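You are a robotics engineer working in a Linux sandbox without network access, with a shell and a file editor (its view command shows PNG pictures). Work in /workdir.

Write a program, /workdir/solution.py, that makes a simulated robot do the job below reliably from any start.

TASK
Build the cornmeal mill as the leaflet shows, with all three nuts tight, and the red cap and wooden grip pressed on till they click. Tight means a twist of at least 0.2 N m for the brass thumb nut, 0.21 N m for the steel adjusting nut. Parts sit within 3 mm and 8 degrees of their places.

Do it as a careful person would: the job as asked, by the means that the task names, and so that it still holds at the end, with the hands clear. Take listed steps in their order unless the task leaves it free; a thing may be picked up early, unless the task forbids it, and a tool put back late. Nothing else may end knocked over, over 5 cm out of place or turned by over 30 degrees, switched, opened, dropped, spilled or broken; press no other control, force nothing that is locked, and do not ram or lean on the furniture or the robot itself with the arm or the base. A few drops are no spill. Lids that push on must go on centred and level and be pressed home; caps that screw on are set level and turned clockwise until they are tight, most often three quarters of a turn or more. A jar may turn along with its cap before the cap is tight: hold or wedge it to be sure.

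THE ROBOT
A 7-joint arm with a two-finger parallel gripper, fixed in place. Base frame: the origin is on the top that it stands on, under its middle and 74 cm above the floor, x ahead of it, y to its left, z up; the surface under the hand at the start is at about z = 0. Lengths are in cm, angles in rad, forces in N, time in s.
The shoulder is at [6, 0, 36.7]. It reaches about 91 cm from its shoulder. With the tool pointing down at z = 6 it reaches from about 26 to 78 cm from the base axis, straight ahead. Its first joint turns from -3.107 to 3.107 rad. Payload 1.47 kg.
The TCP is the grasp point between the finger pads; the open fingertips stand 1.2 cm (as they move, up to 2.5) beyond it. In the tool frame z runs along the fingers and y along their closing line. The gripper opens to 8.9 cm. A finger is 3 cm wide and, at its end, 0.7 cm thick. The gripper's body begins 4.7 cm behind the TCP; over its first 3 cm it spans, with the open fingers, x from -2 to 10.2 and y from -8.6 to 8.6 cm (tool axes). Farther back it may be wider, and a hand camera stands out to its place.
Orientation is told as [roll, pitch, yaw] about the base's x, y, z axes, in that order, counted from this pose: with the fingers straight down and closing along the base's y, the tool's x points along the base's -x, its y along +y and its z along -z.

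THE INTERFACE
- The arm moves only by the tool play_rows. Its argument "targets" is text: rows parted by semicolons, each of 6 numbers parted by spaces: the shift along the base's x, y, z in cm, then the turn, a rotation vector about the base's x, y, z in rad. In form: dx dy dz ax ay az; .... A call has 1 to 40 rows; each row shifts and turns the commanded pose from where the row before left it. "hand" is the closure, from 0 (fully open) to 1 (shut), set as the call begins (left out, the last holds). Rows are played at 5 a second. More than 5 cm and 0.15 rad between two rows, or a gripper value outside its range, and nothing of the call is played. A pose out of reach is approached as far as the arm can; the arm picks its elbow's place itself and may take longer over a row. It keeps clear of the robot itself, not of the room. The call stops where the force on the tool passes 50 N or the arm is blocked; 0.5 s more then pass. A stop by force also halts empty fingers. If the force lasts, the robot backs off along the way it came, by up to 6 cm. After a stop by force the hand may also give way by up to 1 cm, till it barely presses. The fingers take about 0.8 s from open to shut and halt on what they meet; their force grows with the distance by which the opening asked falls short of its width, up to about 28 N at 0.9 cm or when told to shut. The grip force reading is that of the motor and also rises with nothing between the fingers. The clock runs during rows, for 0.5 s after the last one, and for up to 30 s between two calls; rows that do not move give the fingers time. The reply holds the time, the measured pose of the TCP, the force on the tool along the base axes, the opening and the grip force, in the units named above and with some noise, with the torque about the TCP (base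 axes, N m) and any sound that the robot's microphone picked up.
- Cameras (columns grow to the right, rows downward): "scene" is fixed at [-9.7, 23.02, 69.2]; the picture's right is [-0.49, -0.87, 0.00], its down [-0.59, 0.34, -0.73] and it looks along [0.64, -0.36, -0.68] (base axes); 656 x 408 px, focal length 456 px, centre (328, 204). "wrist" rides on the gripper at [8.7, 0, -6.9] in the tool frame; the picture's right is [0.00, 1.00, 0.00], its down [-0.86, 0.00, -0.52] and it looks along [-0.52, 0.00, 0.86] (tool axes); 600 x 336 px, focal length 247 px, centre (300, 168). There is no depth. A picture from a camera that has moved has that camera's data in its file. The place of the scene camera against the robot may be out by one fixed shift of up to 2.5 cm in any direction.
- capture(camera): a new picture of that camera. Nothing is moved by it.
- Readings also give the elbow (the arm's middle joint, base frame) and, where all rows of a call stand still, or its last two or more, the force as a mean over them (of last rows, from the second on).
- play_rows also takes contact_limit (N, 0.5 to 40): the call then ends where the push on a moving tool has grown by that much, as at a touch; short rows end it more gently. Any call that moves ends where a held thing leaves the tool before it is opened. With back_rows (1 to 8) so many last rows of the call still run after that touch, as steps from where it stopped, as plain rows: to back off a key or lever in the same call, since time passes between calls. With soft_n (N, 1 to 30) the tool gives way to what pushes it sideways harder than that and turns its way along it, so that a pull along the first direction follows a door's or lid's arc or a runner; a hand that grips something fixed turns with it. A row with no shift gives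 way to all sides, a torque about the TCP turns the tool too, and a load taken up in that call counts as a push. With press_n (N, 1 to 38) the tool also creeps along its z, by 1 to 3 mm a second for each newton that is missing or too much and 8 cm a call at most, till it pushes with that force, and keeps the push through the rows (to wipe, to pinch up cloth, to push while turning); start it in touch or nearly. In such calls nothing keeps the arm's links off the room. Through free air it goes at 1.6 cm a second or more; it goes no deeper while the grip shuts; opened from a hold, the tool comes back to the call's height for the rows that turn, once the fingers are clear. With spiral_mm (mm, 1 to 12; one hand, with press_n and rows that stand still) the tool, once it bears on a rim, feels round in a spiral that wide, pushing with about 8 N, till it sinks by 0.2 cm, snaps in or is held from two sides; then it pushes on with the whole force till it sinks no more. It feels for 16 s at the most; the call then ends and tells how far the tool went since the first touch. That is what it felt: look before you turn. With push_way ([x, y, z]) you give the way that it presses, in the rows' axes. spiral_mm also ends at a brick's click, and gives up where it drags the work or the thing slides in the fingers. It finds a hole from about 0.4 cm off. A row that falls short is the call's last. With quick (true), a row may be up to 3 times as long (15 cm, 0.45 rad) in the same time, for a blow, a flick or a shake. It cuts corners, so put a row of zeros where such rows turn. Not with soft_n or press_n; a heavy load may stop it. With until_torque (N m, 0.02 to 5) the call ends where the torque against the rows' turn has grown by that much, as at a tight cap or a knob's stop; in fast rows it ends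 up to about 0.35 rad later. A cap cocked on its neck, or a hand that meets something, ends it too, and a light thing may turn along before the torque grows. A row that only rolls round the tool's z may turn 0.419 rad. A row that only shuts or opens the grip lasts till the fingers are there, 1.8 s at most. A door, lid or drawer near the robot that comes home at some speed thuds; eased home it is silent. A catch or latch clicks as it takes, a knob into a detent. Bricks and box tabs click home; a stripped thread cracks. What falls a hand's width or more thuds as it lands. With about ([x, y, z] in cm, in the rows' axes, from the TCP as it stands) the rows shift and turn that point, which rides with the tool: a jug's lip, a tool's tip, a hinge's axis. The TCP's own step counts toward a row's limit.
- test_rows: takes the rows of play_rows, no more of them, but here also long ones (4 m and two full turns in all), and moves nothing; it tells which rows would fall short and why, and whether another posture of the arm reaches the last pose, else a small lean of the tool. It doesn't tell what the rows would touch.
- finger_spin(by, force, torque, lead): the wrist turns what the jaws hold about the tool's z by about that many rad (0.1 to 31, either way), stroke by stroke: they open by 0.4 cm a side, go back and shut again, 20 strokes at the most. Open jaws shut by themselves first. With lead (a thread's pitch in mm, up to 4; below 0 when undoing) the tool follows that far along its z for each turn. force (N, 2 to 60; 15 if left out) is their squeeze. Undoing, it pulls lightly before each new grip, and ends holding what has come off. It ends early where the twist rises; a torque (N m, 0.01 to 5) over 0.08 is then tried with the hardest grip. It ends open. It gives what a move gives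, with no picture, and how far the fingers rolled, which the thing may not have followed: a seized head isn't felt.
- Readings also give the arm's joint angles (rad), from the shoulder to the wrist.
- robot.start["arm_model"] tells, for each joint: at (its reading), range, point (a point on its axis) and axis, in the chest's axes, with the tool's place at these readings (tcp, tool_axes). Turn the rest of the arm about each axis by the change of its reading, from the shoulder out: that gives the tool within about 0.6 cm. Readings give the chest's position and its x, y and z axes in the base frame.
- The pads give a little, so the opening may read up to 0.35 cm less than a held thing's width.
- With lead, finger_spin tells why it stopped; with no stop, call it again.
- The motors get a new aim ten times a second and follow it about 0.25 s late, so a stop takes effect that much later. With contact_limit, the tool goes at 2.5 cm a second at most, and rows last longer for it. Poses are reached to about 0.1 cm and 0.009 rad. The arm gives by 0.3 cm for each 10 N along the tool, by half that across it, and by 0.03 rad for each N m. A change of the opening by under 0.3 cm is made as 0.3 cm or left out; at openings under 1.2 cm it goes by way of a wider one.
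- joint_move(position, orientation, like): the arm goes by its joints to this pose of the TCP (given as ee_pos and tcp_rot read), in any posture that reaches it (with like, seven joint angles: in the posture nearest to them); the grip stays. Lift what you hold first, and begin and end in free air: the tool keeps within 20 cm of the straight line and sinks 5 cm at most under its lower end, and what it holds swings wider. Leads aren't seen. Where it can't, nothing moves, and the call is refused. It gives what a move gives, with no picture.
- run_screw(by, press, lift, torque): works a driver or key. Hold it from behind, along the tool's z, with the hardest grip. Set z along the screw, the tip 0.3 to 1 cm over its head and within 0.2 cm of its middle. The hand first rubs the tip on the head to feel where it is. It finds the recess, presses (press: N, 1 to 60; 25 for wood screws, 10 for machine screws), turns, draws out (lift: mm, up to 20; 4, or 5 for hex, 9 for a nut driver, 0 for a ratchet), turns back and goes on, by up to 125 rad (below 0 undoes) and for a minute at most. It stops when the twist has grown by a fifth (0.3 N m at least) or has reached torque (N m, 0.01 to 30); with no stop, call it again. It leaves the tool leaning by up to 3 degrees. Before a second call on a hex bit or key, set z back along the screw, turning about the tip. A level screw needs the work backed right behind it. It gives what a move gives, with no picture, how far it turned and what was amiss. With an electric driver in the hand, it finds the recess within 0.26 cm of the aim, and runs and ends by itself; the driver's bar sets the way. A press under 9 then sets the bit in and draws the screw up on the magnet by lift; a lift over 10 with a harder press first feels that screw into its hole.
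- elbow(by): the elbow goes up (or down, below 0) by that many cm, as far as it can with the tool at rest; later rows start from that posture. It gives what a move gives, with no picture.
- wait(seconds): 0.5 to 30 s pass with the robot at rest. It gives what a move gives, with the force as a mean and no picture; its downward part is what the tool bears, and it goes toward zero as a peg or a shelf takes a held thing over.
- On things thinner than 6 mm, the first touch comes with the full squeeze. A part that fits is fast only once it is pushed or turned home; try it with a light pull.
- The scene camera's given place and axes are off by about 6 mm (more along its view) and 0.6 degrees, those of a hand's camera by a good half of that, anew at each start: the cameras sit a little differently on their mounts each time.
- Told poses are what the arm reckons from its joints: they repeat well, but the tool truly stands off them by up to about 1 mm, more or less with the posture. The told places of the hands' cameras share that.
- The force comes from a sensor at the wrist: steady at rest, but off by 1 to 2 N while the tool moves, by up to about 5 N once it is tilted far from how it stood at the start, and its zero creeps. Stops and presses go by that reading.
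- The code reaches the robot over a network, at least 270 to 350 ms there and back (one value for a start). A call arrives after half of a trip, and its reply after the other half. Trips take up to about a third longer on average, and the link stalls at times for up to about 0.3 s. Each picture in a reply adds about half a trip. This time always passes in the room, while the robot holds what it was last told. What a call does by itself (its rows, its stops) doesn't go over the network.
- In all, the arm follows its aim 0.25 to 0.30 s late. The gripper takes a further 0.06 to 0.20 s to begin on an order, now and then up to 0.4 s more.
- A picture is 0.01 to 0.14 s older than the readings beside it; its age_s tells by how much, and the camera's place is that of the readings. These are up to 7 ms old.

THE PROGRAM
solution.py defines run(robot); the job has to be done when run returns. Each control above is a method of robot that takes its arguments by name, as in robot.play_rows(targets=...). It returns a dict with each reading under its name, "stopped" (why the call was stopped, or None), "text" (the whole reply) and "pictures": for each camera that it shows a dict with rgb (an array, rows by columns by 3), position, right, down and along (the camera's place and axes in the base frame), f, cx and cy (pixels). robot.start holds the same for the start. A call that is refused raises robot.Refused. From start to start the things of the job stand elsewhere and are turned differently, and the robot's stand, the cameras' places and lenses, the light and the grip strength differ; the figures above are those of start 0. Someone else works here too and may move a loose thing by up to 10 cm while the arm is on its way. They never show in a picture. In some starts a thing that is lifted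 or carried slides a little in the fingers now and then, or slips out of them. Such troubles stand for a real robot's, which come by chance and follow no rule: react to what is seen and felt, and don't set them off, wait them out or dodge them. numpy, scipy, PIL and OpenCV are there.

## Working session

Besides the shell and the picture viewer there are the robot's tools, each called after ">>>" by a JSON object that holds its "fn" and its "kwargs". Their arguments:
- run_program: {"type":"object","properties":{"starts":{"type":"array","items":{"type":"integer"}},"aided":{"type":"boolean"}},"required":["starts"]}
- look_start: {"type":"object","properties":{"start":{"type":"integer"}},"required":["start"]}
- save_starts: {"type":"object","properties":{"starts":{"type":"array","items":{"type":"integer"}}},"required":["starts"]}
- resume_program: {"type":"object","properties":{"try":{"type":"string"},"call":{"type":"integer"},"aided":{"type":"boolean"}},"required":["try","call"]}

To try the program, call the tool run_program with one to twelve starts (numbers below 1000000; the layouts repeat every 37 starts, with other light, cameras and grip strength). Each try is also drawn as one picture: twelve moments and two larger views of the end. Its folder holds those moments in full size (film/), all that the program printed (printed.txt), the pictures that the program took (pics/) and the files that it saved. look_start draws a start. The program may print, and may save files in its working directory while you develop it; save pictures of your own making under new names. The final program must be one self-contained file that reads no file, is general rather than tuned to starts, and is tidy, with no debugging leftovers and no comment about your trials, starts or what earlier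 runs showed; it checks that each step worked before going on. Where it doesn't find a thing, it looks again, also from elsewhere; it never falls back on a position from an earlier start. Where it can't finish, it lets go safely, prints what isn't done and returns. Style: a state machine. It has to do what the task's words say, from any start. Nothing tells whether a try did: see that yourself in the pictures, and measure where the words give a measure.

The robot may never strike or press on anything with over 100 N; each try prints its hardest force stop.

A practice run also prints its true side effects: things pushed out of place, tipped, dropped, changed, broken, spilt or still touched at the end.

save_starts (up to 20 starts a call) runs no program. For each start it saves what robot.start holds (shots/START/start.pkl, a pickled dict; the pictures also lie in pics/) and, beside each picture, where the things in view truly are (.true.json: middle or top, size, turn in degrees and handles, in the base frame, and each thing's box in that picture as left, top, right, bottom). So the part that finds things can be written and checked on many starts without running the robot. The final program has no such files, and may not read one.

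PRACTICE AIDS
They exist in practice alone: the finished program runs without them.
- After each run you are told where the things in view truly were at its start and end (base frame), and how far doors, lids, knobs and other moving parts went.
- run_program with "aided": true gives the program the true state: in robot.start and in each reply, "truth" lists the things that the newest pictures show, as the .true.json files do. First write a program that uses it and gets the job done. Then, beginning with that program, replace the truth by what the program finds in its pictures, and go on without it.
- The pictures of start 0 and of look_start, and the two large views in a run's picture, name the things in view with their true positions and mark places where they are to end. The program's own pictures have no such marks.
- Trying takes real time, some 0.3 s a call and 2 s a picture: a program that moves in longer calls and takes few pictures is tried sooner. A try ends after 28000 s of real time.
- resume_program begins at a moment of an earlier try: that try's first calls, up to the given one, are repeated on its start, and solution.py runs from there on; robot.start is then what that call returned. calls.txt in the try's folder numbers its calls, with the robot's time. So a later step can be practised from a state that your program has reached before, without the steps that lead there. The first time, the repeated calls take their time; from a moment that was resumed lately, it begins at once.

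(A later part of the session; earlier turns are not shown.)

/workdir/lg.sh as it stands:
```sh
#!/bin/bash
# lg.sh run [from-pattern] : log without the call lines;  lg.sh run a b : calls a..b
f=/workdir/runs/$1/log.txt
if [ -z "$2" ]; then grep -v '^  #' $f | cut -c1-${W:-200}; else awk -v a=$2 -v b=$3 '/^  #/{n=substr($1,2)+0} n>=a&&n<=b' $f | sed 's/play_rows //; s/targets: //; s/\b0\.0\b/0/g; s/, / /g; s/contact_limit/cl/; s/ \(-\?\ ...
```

```bash
cd /workdir && W=330 ./lg.sh 021_start2 106 150 | cut -d' ' -f3,5- | sed 's/stopped in row/stop/; s/: the force on.*got//; s/ M \[[^]]*\]//; s/ o 0 2.*$//'
```

```text
#106 {(5 [0 0 -1.418])} -> [47.31 24.34 10.25] [0.002 -.403 1.759] F [0.4 .4 -.3] o 1.01 27.8    || dowel[47.0 25.9 7.8] y-154 t1 z6.3
#107 {(15 [0 0 -1.5]) cl: 4} -> [47.34 24.33 10.02] [0.002 -.403 1.759] F [0.5 .3 .5] o 1.01 27.9  stop 5  || dowel[47.0 25.9 7.6] y-154 t1 z6.1
#108 {(6 [-0.193 -.048 -.419])} -> [47.33 24.32 9.98] [-0.003 -.407 1.761] F [-0.1 -.2 7.2] o 1.01 27.8    || dowel[47.0 25.9 7.5] y-154 t1 z6.0
#109 {(4 [-0.096 -.024 -.249])} -> [47.25 24.3 9.84] [-0.009 -.407 1.762] F [1.5 .3 7.6] o 1.01 28.5    || dowel[46.9 25.9 7.4] y-154 t0 z5.9
#110 {(4 [-0.072 -.017 -.294])} -> [47.26 24.29 9.81] [-0.007 -.41 1.763] F [-0.8 -1.1 13.3] o 1.01 28.0    || dowel[46.9 25.9 7.4] y-154 t1 z5.9
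#111 {(1 [0.001 -0 -.028])} -> [47.26 24.29 9.81] [-0.007 -.41 1.763] F [-0.7 -1.0 13.3] o 1.01 27.7    
#112 {(4 [0 0 0]) hand: .7865168539325843} -> [47.26 24.29 9.8] [-0.007 -.41 1.763] F [0.4 .3 .2] o 1.87 0    
#113 {(4 [-0.018 -.024 2.5])} -> [46.9 24.16 11.49] [0.002 -.402 1.757] F [0.6 .2 -.3] o 1.87 0    
#114 {(5 [-0.005 -.062 14.946 -.002 .001 -.003])} -> [46.94 24.12 26.52] [0.002 -.4 1.758] F [0.3 .4 -.3] o 1.87 0    
#115 joint_move {like: [0.47 .08 .02 2.14 .15 .89 -1.36]} -> [47.26 24.8 26.51] [0 .12 -1.375] F [0.3 .1 .1] o 1.87 0 [0.333 .087 .168 2.138 .129 .887 -1.347]   
#116 {(5 [0 .001 -13.457])} -> [47.18 24.84 13.01] [-0.002 .121 -1.377] F [0.2 .3 -.1] o 1.87 0    
#117 {(4 [0 0 0]) hand: 1.0} -> [47.2 24.83 13.04] [0 .121 -1.377] F [0.2 .3 -.1]
#118 {(4 [0 0 -1.4]) cl: 4} -> [47.19 24.84 11.64] [-0.002 .121 -1.377] F [0.5 0 -.3]
#119 {(27 [0 0 -1.6]) cl: 4} -> [47.22 24.83 11.23] [0 .121 -1.377] F [0.5 0 .6]
#120 {(7 [-0.2 -.091 -.446])} -> [47.2 24.8 11.21] [0.005 .124 -1.377] F [0.5 .4 6.9]
#121 {(5 [-0.15 -.067 -.355])} -> [47.17 24.75 11.18] [0.009 .126 -1.377] F [0.4 -.7 12.0]
#122 {(4 [-0.1 -.044 -.253])} -> [47.13 24.76 11.05] [0.011 .126 -1.377] F [0.3 -1.3 14.3]
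#123 {(5 [-0.1 -.045 -.351])} -> [47.15 24.76 10.97] [0.012 .129 -1.377] F [-0.6 -1.5 19.4]
#124 {(5 [-0.101 -.044 -.305])} -> [47.12 24.7 10.91] [0.016 .129 -1.377] F [-0.7 -2.1 22.1]
#125 {(1 [0 .001 -.053])} -> [47.18 24.66 10.78] [0.016 .129 -1.377] F [-0.5 -2.4 22.1]
#126 {(5 [-0.101 -.045 -.352])} -> [47.17 24.66 10.7] [0.017 .129 -1.377] F [-1.6 -3.9 27.7]
#127 {(2 [-0.001 -.001 -.082])} -> [47.18 24.66 10.69] [0.017 .129 -1.377] F [-1.4 -3.9 27.5]
#128 {(4 [-0.101 -.043 -.232])} -> [47.16 24.67 10.5] [0.021 .131 -1.377] F [-0.3 -3.4 27.8]
#129 {(3 [0 -.002 -.188])} -> [47.17 24.65 10.3] [0.021 .131 -1.377] F [-0.1 -3.8 27.6]
#130 {(6 [-0.102 -.044 -.419])} -> [47.13 24.65 10.13] [0.026 .133 -1.377] F [0.3 -3.0 31.0]
#131 {(3 [0.001 -.002 -.172])} -> [47.13 24.65 10.13] [0.026 .133 -1.377] F [-1.7 -4.4 36.0]
#132 {(4 [-0.1 -.045 -.221])} -> [47.13 24.65 10.13] [0.028 .135 -1.375] F [-2.4 -4.0 39.7]
#133 {(32 [-0.971 -.361 -2.329])} -> [47.04 24.62 10.16] [0.033 .138 -1.375] F [-0.7 -1.0 1.8]
#134 {(19 [-0.452 -.138 -1.383])} -> [47.16 24.66 10.11] [0.045 .145 -1.372] F [-5.2 -4.2 27.4]
#135 {(2 [0.149 .003 -.054])} -> [47.24 24.71 10.11] [0.042 .147 -1.37] F [-7.6 -3.7 28.2]
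#136 {(3 [-0.151 .151 .002])} -> [47.23 24.72 10.12] [0.047 .145 -1.37] F [-4.0 -4.7 26.5]
#137 {(3 [-0.15 -.153 .007])} -> [47.22 24.71 10.12] [0.052 .147 -1.372] F [-1.5 -1.7 24.5]
#138 {(3 [0.149 -.148 -.002])} -> [47.22 24.71 10.11] [0.049 .148 -1.37] F [-3.8 -.6 25.4]
#139 {(3 [0.15 .151 -.008])} -> [47.23 24.72 10.11] [0.044 .147 -1.37] F [-6.5 -3.8 27.4]
#140 {(3 [-0.15 .149 -.001])} -> [47.22 24.72 10.12] [0.047 .145 -1.37] F [-4.0 -4.7 26.5]
#141 {(3 [-0.149 -.152 .01])} -> [47.21 24.72 10.12] [0.053 .147 -1.37] F [-1.6 -1.8 24.5]
#142 {(3 [0.15 -.149 -.002])} -> [47.22 24.71 10.11] [0.049 .148 -1.37] F [-3.9 -.7 25.4]
#143 {(2 [0 .151 -.008])} -> [47.22 24.72 10.11] [0.047 .147 -1.37] F [-4.0 -2.6 25.9]
#144 {(20 [0.629 .272 1.387])} -> [47.25 24.74 10.15] [0.032 .138 -1.374] F [-2.7 -.4 3.9]
#145 {(2 [0 0 3.0])} -> [47.34 24.66 13.1] [0.035 .136 -1.375] F [0.2 0 -.2]
#146 wait {seconds: .5} -> [47.36 24.66 13.1] [0.033 .136 -1.375] F [0 0 -.3]
#147
```

```bash
cd /workdir && wc -l src/* && cat build.sh ed.py lg.sh
```

```text
   72 src/a_head.py
  153 src/b_solids.py
  171 src/c_models.py
  307 src/d_vision.py
   89 src/e_world.py
  239 src/f_arm.py
  252 src/g_plan.py
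   98 src/h_scout.py
  248 src/i_job.py
 1629 total
#!/bin/bash
# usage: build.sh final | build.sh "dict(until=3,resume='...')" [experiment.py]
cd /workdir
if [ "$1" = final ]; then cat src/[a-i]_*.py | grep -v '#D$' > solution.py
else (echo "import os; os.environ['OPENBLAS_NUM_THREADS']=os.environ['OMP_NUM_THREADS']='1'"; cat src/[a-i]_*.py dev_spy.py dev_tail.py $2; echo "DEV=${1:-dict()}") > solution.py; fi
python3 -m py_compile solution.py
def sub(f,a,b):
    f='/workdir/src/'+[n for n in __import__('os').listdir('/workdir/src') if n.startswith(f)][0]
    s=open(f).read(); assert s.count(a)==1,(f,s.count(a),a); open(f,'w').write(s.replace(a,b))
def between(f,a,b,new):
    """replace from the start of a up to (not including) b"""
    f='/workdir/src/'+[n for n in __import__('os').listdir('/workdir/src') if n.startswith(f)][0]
    s=open(f).read(); assert s.count(a)==1,(f,s.count(a),a); i=s.index(a); j=len(s) if b is None else s.index(b,i+1); open(f,'w').write(s[:i]+new+s[j:])
#!/bin/bash
# lg.sh run [from-pattern] : log without the call lines;  lg.sh run a b : calls a..b
f=/workdir/runs/$1/log.txt
if [ -z "$2" ]; then grep -v '^  #' $f | cut -c1-${W:-200}; else awk -v a=$2 -v b=$3 '/^  #/{n=substr($1,2)+0} n>=a&&n<=b' $f | sed 's/play_rows //; s/targets: //; s/\b0\.0\b/0/g; s/, / /g; s/contact_limit/cl/; s/ \(-\?\)0\./ \1./g; s/ 0 0 0\]/]/g' | cut -c1-${W:-260}; fi
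```

```bash
cd /workdir && cat src/a_*.py src/b_*.py src/c_*.py
```

```text
"""Builds the cornmeal mill of the leaflet. Lengths are in cm, angles in rad, forces in N."""
import functools
import math

import cv2
import numpy as np
from scipy.spatial import ConvexHull
from scipy.spatial.transform import Rotation

PI = math.pi
UP = np.array([0.0, 0.0, 1.0])


# ---------------------------------------------------------------- poses (4 x 4 matrices)

def rot(vector):
    return cv2.Rodrigues(np.asarray(vector, float))[0]


def rotvec(matrix):
    return Rotation.from_matrix(matrix).as_rotvec()


def pose(position=(0, 0, 0), axes=None):
    result = np.eye(4)
    result[:3, 3] = position
    if axes is not None:
        result[:3, :3] = axes
    return result


def upright(x=0.0, y=0.0, z=0.0, yaw=0.0):
    return pose((x, y, z), rot((0, 0, yaw)))


def shifted(frame, shift):
    return pose(frame[:3, 3] + shift, frame[:3, :3])


def nudged(frame, change):
    """The frame shifted by change[:3] and turned about its origin by change[3:6], both in the outer axes."""
    return pose(frame[:3, 3] + change[:3], rot(change[3:6]) @ frame[:3, :3])


def change_to(frame, target):
    return np.r_[target[:3, 3] - frame[:3, 3], rotvec(target[:3, :3] @ frame[:3, :3].T)]


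def inv(frame):
    return pose(-frame[:3, :3].T @ frame[:3, 3], frame[:3, :3].T)


def apply(frame, points):
    return np.asarray(points, float) @ frame[:3, :3].T + frame[:3, 3]


def yaw_of(frame):
    return math.atan2(frame[1, 0], frame[0, 0])


def lean_of(frame):
    return math.acos(min(1.0, max(-1.0, frame[2, 2])))


def wrap(angle, period=2 * PI):
    return (angle + period / 2) % period - period / 2


def norm(vector):
    return float(np.linalg.norm(vector))


# ---------------------------------------------------------------- solids and their edges

def line_samples(a, b, step):
    a, b = np.asarray(a, float), np.asarray(b, float)
    count = max(1, int(norm(b - a) / step + 0.37))
    points = a + (np.arange(count)[:, None] + 0.5) / count * (b - a)
    return points, np.tile((b - a) / norm(b - a), (count, 1))


def circle_samples(radius, z, at, step):
    count = max(14, min(72, int(2 * PI * radius / step + 0.37)))
    angle = (np.arange(count) + 0.5) * 2 * PI / count
    cos, sin, zero = np.cos(angle), np.sin(angle), np.zeros(count)
    return np.c_[at[0] + radius * cos, at[1] + radius * sin, zero + z], np.c_[-sin, cos, zero]


def ring_of(corners, z):
    points = [(*corner, z) for corner in corners]
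    return list(zip(points, points[1:] + points[:1]))


def oblong(x0, x1, y0, y1):
    return [(x0, y0), (x1, y0), (x1, y1), (x0, y1)]


def hexagon(radius):
    return [(radius * math.cos(PI / 6 + k * PI / 3), radius * math.sin(PI / 6 + k * PI / 3)) for k in range(6)]


class Lines:
    """Straight edges without a body."""
    planes = None

    def __init__(self, segments):
        self.segments = segments

    def edges(self, eye, step):
        return [line_samples(a, b, step) for a, b in self.segments]


class Hole:
    """The rim of a round hole."""
    planes = None

    def __init__(self, radius, z, at=(0, 0)):
        self.radius, self.z, self.at = radius, z, at

    def edges(self, eye, step):
        return [circle_samples(self.radius, self.z, self.at, step / 2)]


class Hull(Lines):
    """The convex body on some corners; only the given segments count as its visible edges."""

    def __init__(self, corners, segments=()):
        super().__init__(segments)
        corners = np.asarray(corners, float)
        hull = ConvexHull(corners)
        faces, first = np.unique(hull.equations.round(5), axis=0, return_index=True)
        self.planes = hull.equations[first] * [1, 1, 1, -1]
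        on_face = np.abs(corners @ faces[:, :3].T + faces[:, 3]) < 2e-3
        self.frame = [(corners[i], corners[j]) for i in hull.vertices for j in hull.vertices
                      if i < j and np.sum(on_face[i] & on_face[j]) > 1]
        self.corners = corners[hull.vertices]

    def skin(self, step):
        return np.vstack([self.corners, self.corners.mean(0)] + [line_samples(a, b, step)[0] for a, b in self.frame])


class Round:
    """An upright cylinder or cone; `rims` tells whether its lower and its upper rim show as edges."""

    def __init__(self, radius, z0, z1, top=None, at=(0, 0), rims=(True, True)):
        self.r0, self.r1 = radius, radius if top is None else top
        self.z0, self.z1, self.at, self.rims = z0, z1, np.asarray(at, float), rims
        self.slope = (self.r1 - self.r0) / (z1 - z0)
        angle = np.arange(20) * PI / 10
        normals = np.c_[np.cos(angle), np.sin(angle), np.full(20, -self.slope)]
        offsets = normals[:, :2] @ self.at + 0.985 * self.r0 - self.slope * z0
        sides = np.c_[normals, offsets] / math.hypot(1, self.slope)
        self.planes = np.vstack([sides, [0, 0, 1, z1], [0, 0, -1, -z0]])

    def side(self, angle, step):
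        way = np.array([math.cos(angle), math.sin(angle)])
        return line_samples([*(self.at + self.r0 * way), self.z0], [*(self.at + self.r1 * way), self.z1], step)

    def edges(self, eye, step):
        found = [circle_samples(r, z, self.at, step)
                 for r, z, shown in zip((self.r0, self.r1), (self.z0, self.z1), self.rims) if shown]
        away = eye[:2] - self.at
        ratio = (self.r0 + self.slope * (eye[2] - self.z0)) / max(norm(away), 1e-6)
        if abs(ratio) < 0.97:
            found += [self.side(math.atan2(away[1], away[0]) + sign * math.acos(ratio), step) for sign in (-1, 1)]
        return found

    def skin(self, step):
        return np.vstack([circle_samples(self.r0, self.z0, self.at, step)[0],
                          circle_samples(self.r1, self.z1, self.at, step)[0], [*self.at, (self.z0 + self.z1) / 2]]
                         + [self.side(k * PI / 3, step)[0] for k in range(6)])


def prism(corners, z0, z1, shown=True):
    segments = ring_of(corners, z0) + ring_of(corners, z1) + [((*c, z0), (*c, z1)) for c in corners]
    return Hull([(*c, z) for c in corners for z in (z0, z1)], segments if shown else ())


def block(x0, x1, y0, y1, z0, z1, shown=True):
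    return prism(oblong(x0, x1, y0, y1), z0, z1, shown)


class Shape:
    """Solids and bodiless edges that make up one rigid thing. `step` is the spacing of its edge samples."""

    def __init__(self, pieces, step=0.2):
        self.pieces, self.step = pieces, step
        self.solids = [piece for piece in pieces if piece.planes is not None]
        self.skin = np.vstack([solid.skin(max(0.5, step)) for solid in self.solids] or [np.zeros((1, 3))])
        self.low, self.high = self.skin.min(0), self.skin.max(0)
        self.middle, self.radius = (self.low + self.high) / 2, norm(self.high - self.low) / 2

    def hides(self, points, eye, grow=-0.02):
        """Which of the points the shape hides from the eye (all in its own frame)."""
        result = np.zeros(len(points), bool)
        rays = points - eye
        share = np.clip(rays @ (self.middle - eye) / (np.sum(rays * rays, 1) + 1e-9), 0, 1)
        if np.all(np.linalg.norm(eye + share[:, None] * rays - self.middle, axis=1) > self.radius + 0.2):
            return result
        for solid in self.solids:
            normals, offsets = solid.planes[:, :3], solid.planes[:, 3] + grow
            start = points @ normals.T - offsets
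            change = normals @ eye - offsets - start
            change[np.abs(change) < 1e-9] = 1e-9
            crossing = -start / change
            enter = np.where(change < 0, crossing, 0).max(1)
            leave = np.where(change > 0, crossing, 1).min(1)
            result |= np.maximum(enter, 0) < np.minimum(leave, 0.88)
        return result

    def edges(self, eye, step=None):
        """Points on the edges that the eye sees, and the edges' directions there."""
        found = [edge for piece in self.pieces for edge in piece.edges(eye, step or self.step)]
        points, tangents = np.vstack([e[0] for e in found]), np.vstack([e[1] for e in found])
        seen = ~self.hides(points, eye)
        return points[seen], tangents[seen]

    def distance(self, points, cap=3.0):
        """About how near the nearest of the points comes, up to `cap`; below zero if one is inside."""
        points = points[np.all((points > self.low - cap) & (points < self.high + cap), axis=1)]
        if not len(points):
            return cap
        return min(cap, *(float((points @ s.planes[:, :3].T - s.planes[:, 3]).max(1).min()) for s in self.solids))


# ---------------------------------------------------------------- the robot's own shape (tool frame)

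PAD_HALF = 1.5
WIDEST = 8.9
CAMERA_PITCH = 0.5433
CAMERA_MOUNT = pose((8.663, 0, -6.957), rot((0, -CAMERA_PITCH, 0)) @ rot((0, 0, PI / 2)))
ARM_AXIS = np.array([6.0, 0.0, 0.0])


def fingertip(opening):
    """How far the fingertips stand beyond the TCP: they swing on links of 5.5 cm."""
    return math.sqrt(5.5 ** 2 - (opening / 2 - 0.9) ** 2) - 3.0


@functools.lru_cache(maxsize=None)
def pads(opening):
    tip, gap = fingertip(opening), opening / 2
    return Shape([block(-PAD_HALF, PAD_HALF, *sorted((side * gap, side * (gap + 0.7))), tip - 3.9, tip)
                  for side in (-1, 1)])


@functools.lru_cache(maxsize=None)
def hand(opening):
    """All of the hand but its pads."""
    tip, gap = fingertip(opening), opening / 2
    reach = np.interp(opening, (0, 2.7, 5.7, WIDEST), (5.0, 6.2, 7.5, 8.6))
    level = np.interp(opening, (0, 2.7, 5.7, WIDEST), (-4.0, -4.3, -5.0, -6.4))
    palm = [(x * s, y * t, z) for x, y, z in ((2.0, 4.6, -4.7), (2.3, 5.1, -5.6), (3.75, 4.7, -14), (3.75, 3.8, -15))
            for s in (-1, 1) for t in (-1, 1)]
    lens = [(x, y, z) for x in (-1.25, 1.25) for y in (-1.25, 1.25) for z in (-2.5, -0.2)]
    strut = [(x, y, z + t) for x, z in ((3.2, -12.4), (8.4, -8.9)) for y in (-0.5, 0.5) for t in (-0.5, 0.5)]
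    pieces = [Hull(palm), Hull(apply(CAMERA_MOUNT, lens)), Hull(strut), block(-5.6, -3, -1.7, 1.7, -11.7, -8.2),
              Round(4.0, -19, -15), block(-1, 1, -5.4, -3, -17.5, -15.4)]
    for side in (-1, 1):
        knuckle = [(gap + 0.1, tip - 3.9), (gap + 1.5, tip - 3.8), (gap + 1.6, tip - 5), (gap * 0.3 + 0.2, -4.9),
                   (gap * 0.3 + 1.8, -5.5)]
        link = [(gap + 1.0, tip - 4.2), (gap + 3.5, tip - 5.3), (reach, level), (reach - 0.4, level - 1),
                (4.5, level - 2.4)]
        pieces += [block(-0.95, 0.95, *sorted((side * (gap + 0.7), side * (gap + 1.25))), tip - 4.2, tip - 0.95),
                   Hull([(x, side * y, z) for y, z in knuckle for x in (-1.55, 1.55)]),
                   Hull([(x, side * y, z) for y, z in link for x in (-0.7, 0.7)])]
    return Shape(pieces, 0.7)


def finger_edges(opening):
    """The fingers' outline as the wrist camera sees it."""
    tip, segments = fingertip(opening), []
    for side in (-1, 1):
        face = side * (opening / 2 + 0.02)
        segments += [((1.5, face + side * 0.24, tip - 0.15), (1.5, face + side * 0.58, tip - 0.15)),
                     ((1.2, face, tip - 0.12), (-1.2, face, tip - 0.12)),
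                     ((-1.48, face, tip - 0.4), (-1.48, face, tip - 3.0))]
    return Shape([Lines(segments)], 0.12)


STAND = Shape([block(-13, 12.4, -12.7, 22.7, 5.8, 10.1), Round(11.3, 0, 6), Round(6.4, 10, 11.2, at=(6, 0)),
               Round(5.6, 10, 42, at=(6, 0)), Round(3.2, 10, 70, at=(0, 16))], 1.0)


# ---------------------------------------------------------------- the things (each in its own frame, foot at z = 0)

class Kind:
    """What a thing looks like: its shape, its colour at the `probes`, and the turn after which it looks
    the same (0 if it is round). It is searched for by its `outline` from above, at places `grid` apart."""

    def __init__(self, name, shape, colour, probes, period=0.0, grid=0.3):
        self.name, self.shape, self.colour, self.period, self.grid = name, shape, colour, period, grid
        self.probes = np.array(probes, float)
        self.height = float(shape.high[2])
        points, tangents = shape.edges(np.array([0, -1.0, 500.0]))
        chosen = np.flatnonzero((np.abs(tangents[:, 2]) < 0.95) & (points[:, 2] > 0.05))
        chosen = chosen[(np.arange(min(40, len(chosen))) * 0.618 % 1 * len(chosen)).astype(int)]
        self.outline = points[chosen], tangents[chosen]


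def around(radius, z):
    return [(radius * math.cos(k * PI / 3), radius * math.sin(k * PI / 3), z) for k in range(6)]


def disc(name, colour, radius, height, bore):
    return Kind(name, Shape([Round(radius, 0, height), Hole(bore, height)], 0.15), colour,
                around((radius + bore) / 2, height))


def tray(name, colour, rim):
    sides = ((-12.5, 12.5, -15.5, -14.8), (-12.5, 12.5, 14.8, 15.5), (-12.5, -11.8, -15.5, 15.5),
             (11.8, 12.5, -15.5, 15.5))
    outline = [((x, -13.5, rim + 0.01), (x, 13.5, rim + 0.01)) for x in (-12.45, 12.45)]
    outline += [((-10.5, y, rim + 0.01), (10.5, y, rim + 0.01)) for y in (-15.45, 15.45)]
    pieces = [block(*side, 0, rim, shown=False) for side in sides]
    shape = Shape(pieces + [Lines(outline)], 0.7)
    probes = [(x, y, TRAY_FLOOR + 0.05) for x in (-10.5, -3.5, 3.5, 10.5) for y in (-13.5, -4.5, 4.5, 13.5)]
    return Kind(name, shape, colour, probes, PI, 1.0)


def on_leaflet(x, up, off=0.0):
    return x, up * math.sin(LEAFLET_LEAN) - off, up * math.cos(LEAFLET_LEAN)


TRAY_FLOOR = 0.4
DECK, APRON, SLOT_TOP, SLOT_MOUTH = 6.18, 1.13, 4.49, -6.5
SPINDLE_TOP, STUD_TOP, STUD_X, DOWEL_X, CRANK_PIN_X = 20.45, 8.4, 7.5, 1.8, 7.5
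KNOB_END = 6.6
LEAFLET_LEAN, LEAFLET_HALF, LEAFLET_UP = 0.52, 21.7, 31.0

BASE = Kind("mill base", Shape(
    [block(-9.48, 9.48, -9.98, 6.48, 0.46, APRON), block(-9.48, 9.48, -6.48, 6.48, SLOT_TOP, DECK),
     block(-9.48, -3.46, -6.47, 6.47, APRON, SLOT_TOP), block(3.46, 9.48, -6.47, 6.47, APRON, SLOT_TOP),
     block(-3.5, 3.5, 2.2, 6.48, APRON, SLOT_TOP, shown=False),
     Round(0.38, DECK, SPINDLE_TOP - 0.1, rims=(False, True))]
    + [Hole(0.51, DECK, (x, 0)) for x in (-DOWEL_X, DOWEL_X)]
    + [Round(0.26, DECK, STUD_TOP - 0.04, at=(x, 0), rims=(False, False)) for x in (-STUD_X, STUD_X)], 0.4),
    "dark", [(x, y, DECK) for x in (-8, -4, 4, 8) for y in (-5, 5)] + [(x, -9, APRON) for x in (-7, 7)],
    2 * PI, 0.8)
LEAFLET = Kind("leaflet", Shape(
    [Hull([p for x in (-LEAFLET_HALF, LEAFLET_HALF)
           for p in (on_leaflet(x, 0), on_leaflet(x, LEAFLET_UP), (x, 18, 0))]),
     Lines([(on_leaflet(x, 0, 0.05), on_leaflet(x, LEAFLET_UP, 0.05)) for x in (-LEAFLET_HALF, LEAFLET_HALF)]
           + [(on_leaflet(-LEAFLET_HALF, up, 0.05), on_leaflet(LEAFLET_HALF, up, 0.05))
              for up in (0.1, LEAFLET_UP)])], 1.0),
    "pale", [on_leaflet(x, up, 0.1) for x in (-20, -12.5, -4, 4, 12.5, 20) for up in (1.5, 9.5, 17)],
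    2 * PI, 1.5)
WALL = Shape([block(-70, 70, 18.5, 30, 0, 90)], 5.0)
GREY_TRAY, YELLOW_TRAY = tray("grey tray", "grey", 1.6), tray("yellow tray", "lemon", 1.2)
RACK = Kind("dowel rack", Shape([block(-4.5, 4.5, -2, 2, 0, 1.12)], 0.3), "wood",
            [(x, y, 1.12) for x in (-3.8, 0, 3.8) for y in (-1.3, 1.3)], PI, 0.5)
BOX = Kind("scoop box", Shape(
    [block(-3.25, 3.25, -4.15, 4.15, 0, 2.72), Lines(ring_of(oblong(-2.95, 2.95, -3.85, 3.85), 2.72)),
     block(-0.78, 0.78, -6.47, -4.15, 0.55, 2.43)], 0.3),
    "brass", [(0, y, 2.43) for y in (-4.9, -5.4, -5.9)], 2 * PI, 0.5)
DOWEL = Kind("dowel", Shape([Round(0.49, 0, 2.94, rims=(False, True))], 0.12), "grey", [(0, 0, 3.0)])
LOWER = Kind("lower burr", Shape([Round(2.87, 0, 1.77), Hole(0.44, 1.77)]
                                 + [Hole(0.53, 1.77, (x, 0)) for x in (-DOWEL_X, DOWEL_X)]),
             "grey", around(1.0, 1.77), PI)
BEARING = disc("bearing", "bronze", 1.06, 0.88, 0.42)
UPPER = Kind("upper burr", Shape([Round(2.88, 0, 1.57), Round(1.14, 1.57, 7.34), prism(hexagon(0.9), 7.34, 8.61),
                                  Hole(0.42, 8.61)]), "grey", around(2.0, 1.57), PI / 3)
HOUSING = Kind("housing", Shape(
    [Round(3.67, 0, 4.12), Round(2.59, 4.12, 5.78), Hole(2.19, 5.78), block(-8.78, 8.78, -1.19, 1.19, 0, 0.62)]
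    + [Hole(0.35, 0.62, (x, 0)) for x in (-STUD_X, STUD_X)], 0.3), "green", around(3.15, 4.12), PI, 0.5)
THUMB_NUT = disc("thumb nut", "brass", 1.21, 1.76, 0.3)
HOPPER = Kind("hopper", Shape([Round(2.14, 0.88, 4.2, top=4.71, rims=(False, True)), Hole(4.28, 4.2),
                               Round(2.1, 0, 0.88, rims=(False, False))], 0.3), "pale", around(3.9, 4.2), grid=0.4)
CRANK = Kind("crank", Shape(
    [Round(1.7, 0, 1.18), Lines(ring_of(hexagon(0.946), 1.18)),
     Hull([(x, y, z) for x in (1.4, 8.49) for y in (-0.75, 0.75) for z in (0, 1.18)],
          [pair for z in (0, 1.18) for pair in ring_of(oblong(1.6, 8.49, -0.75, 0.75), z)[:3]]),
     Round(0.395, 1.18, 3.5, at=(CRANK_PIN_X, 0), rims=(False, True))]),
    "green", [(x, 0, 1.18) for x in (-1.3, 1.5, 3, 4.5, 6)], 2 * PI, 0.5)
SPACER = disc("spacer", "dark", 1.45, 0.85, 0.43)
STEEL_NUT = disc("adjusting nut", "grey", 1.52, 1.36, 0.395)
GRIP = Kind("wooden grip", Shape([Round(1.08, 0, 2.7, rims=(True, False)),
                                  Round(1.15, 2.7, 3.4, top=1.47, rims=(False, False)),
                                  Round(1.47, 3.4, 4.2, rims=(False, True)),
                                  Round(1.3, 4.2, 4.8, top=0.6, rims=(False, False))], 0.15),
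            "wood", around(0.8, 4.5))
CAP = Kind("red cap", Shape([Round(0.87, 0, 1.3), Round(0.75, 1.3, 1.7, top=0.3, rims=(False, False))], 0.12),
           "red", around(0.45, 1.5))


class Thing:
    """A thing at a known place."""

    def __init__(self, kind, frame):
        self.kind, self.frame, self.fitted = kind, frame, False

    @property
    def position(self):
        return self.frame[:3, 3]
```

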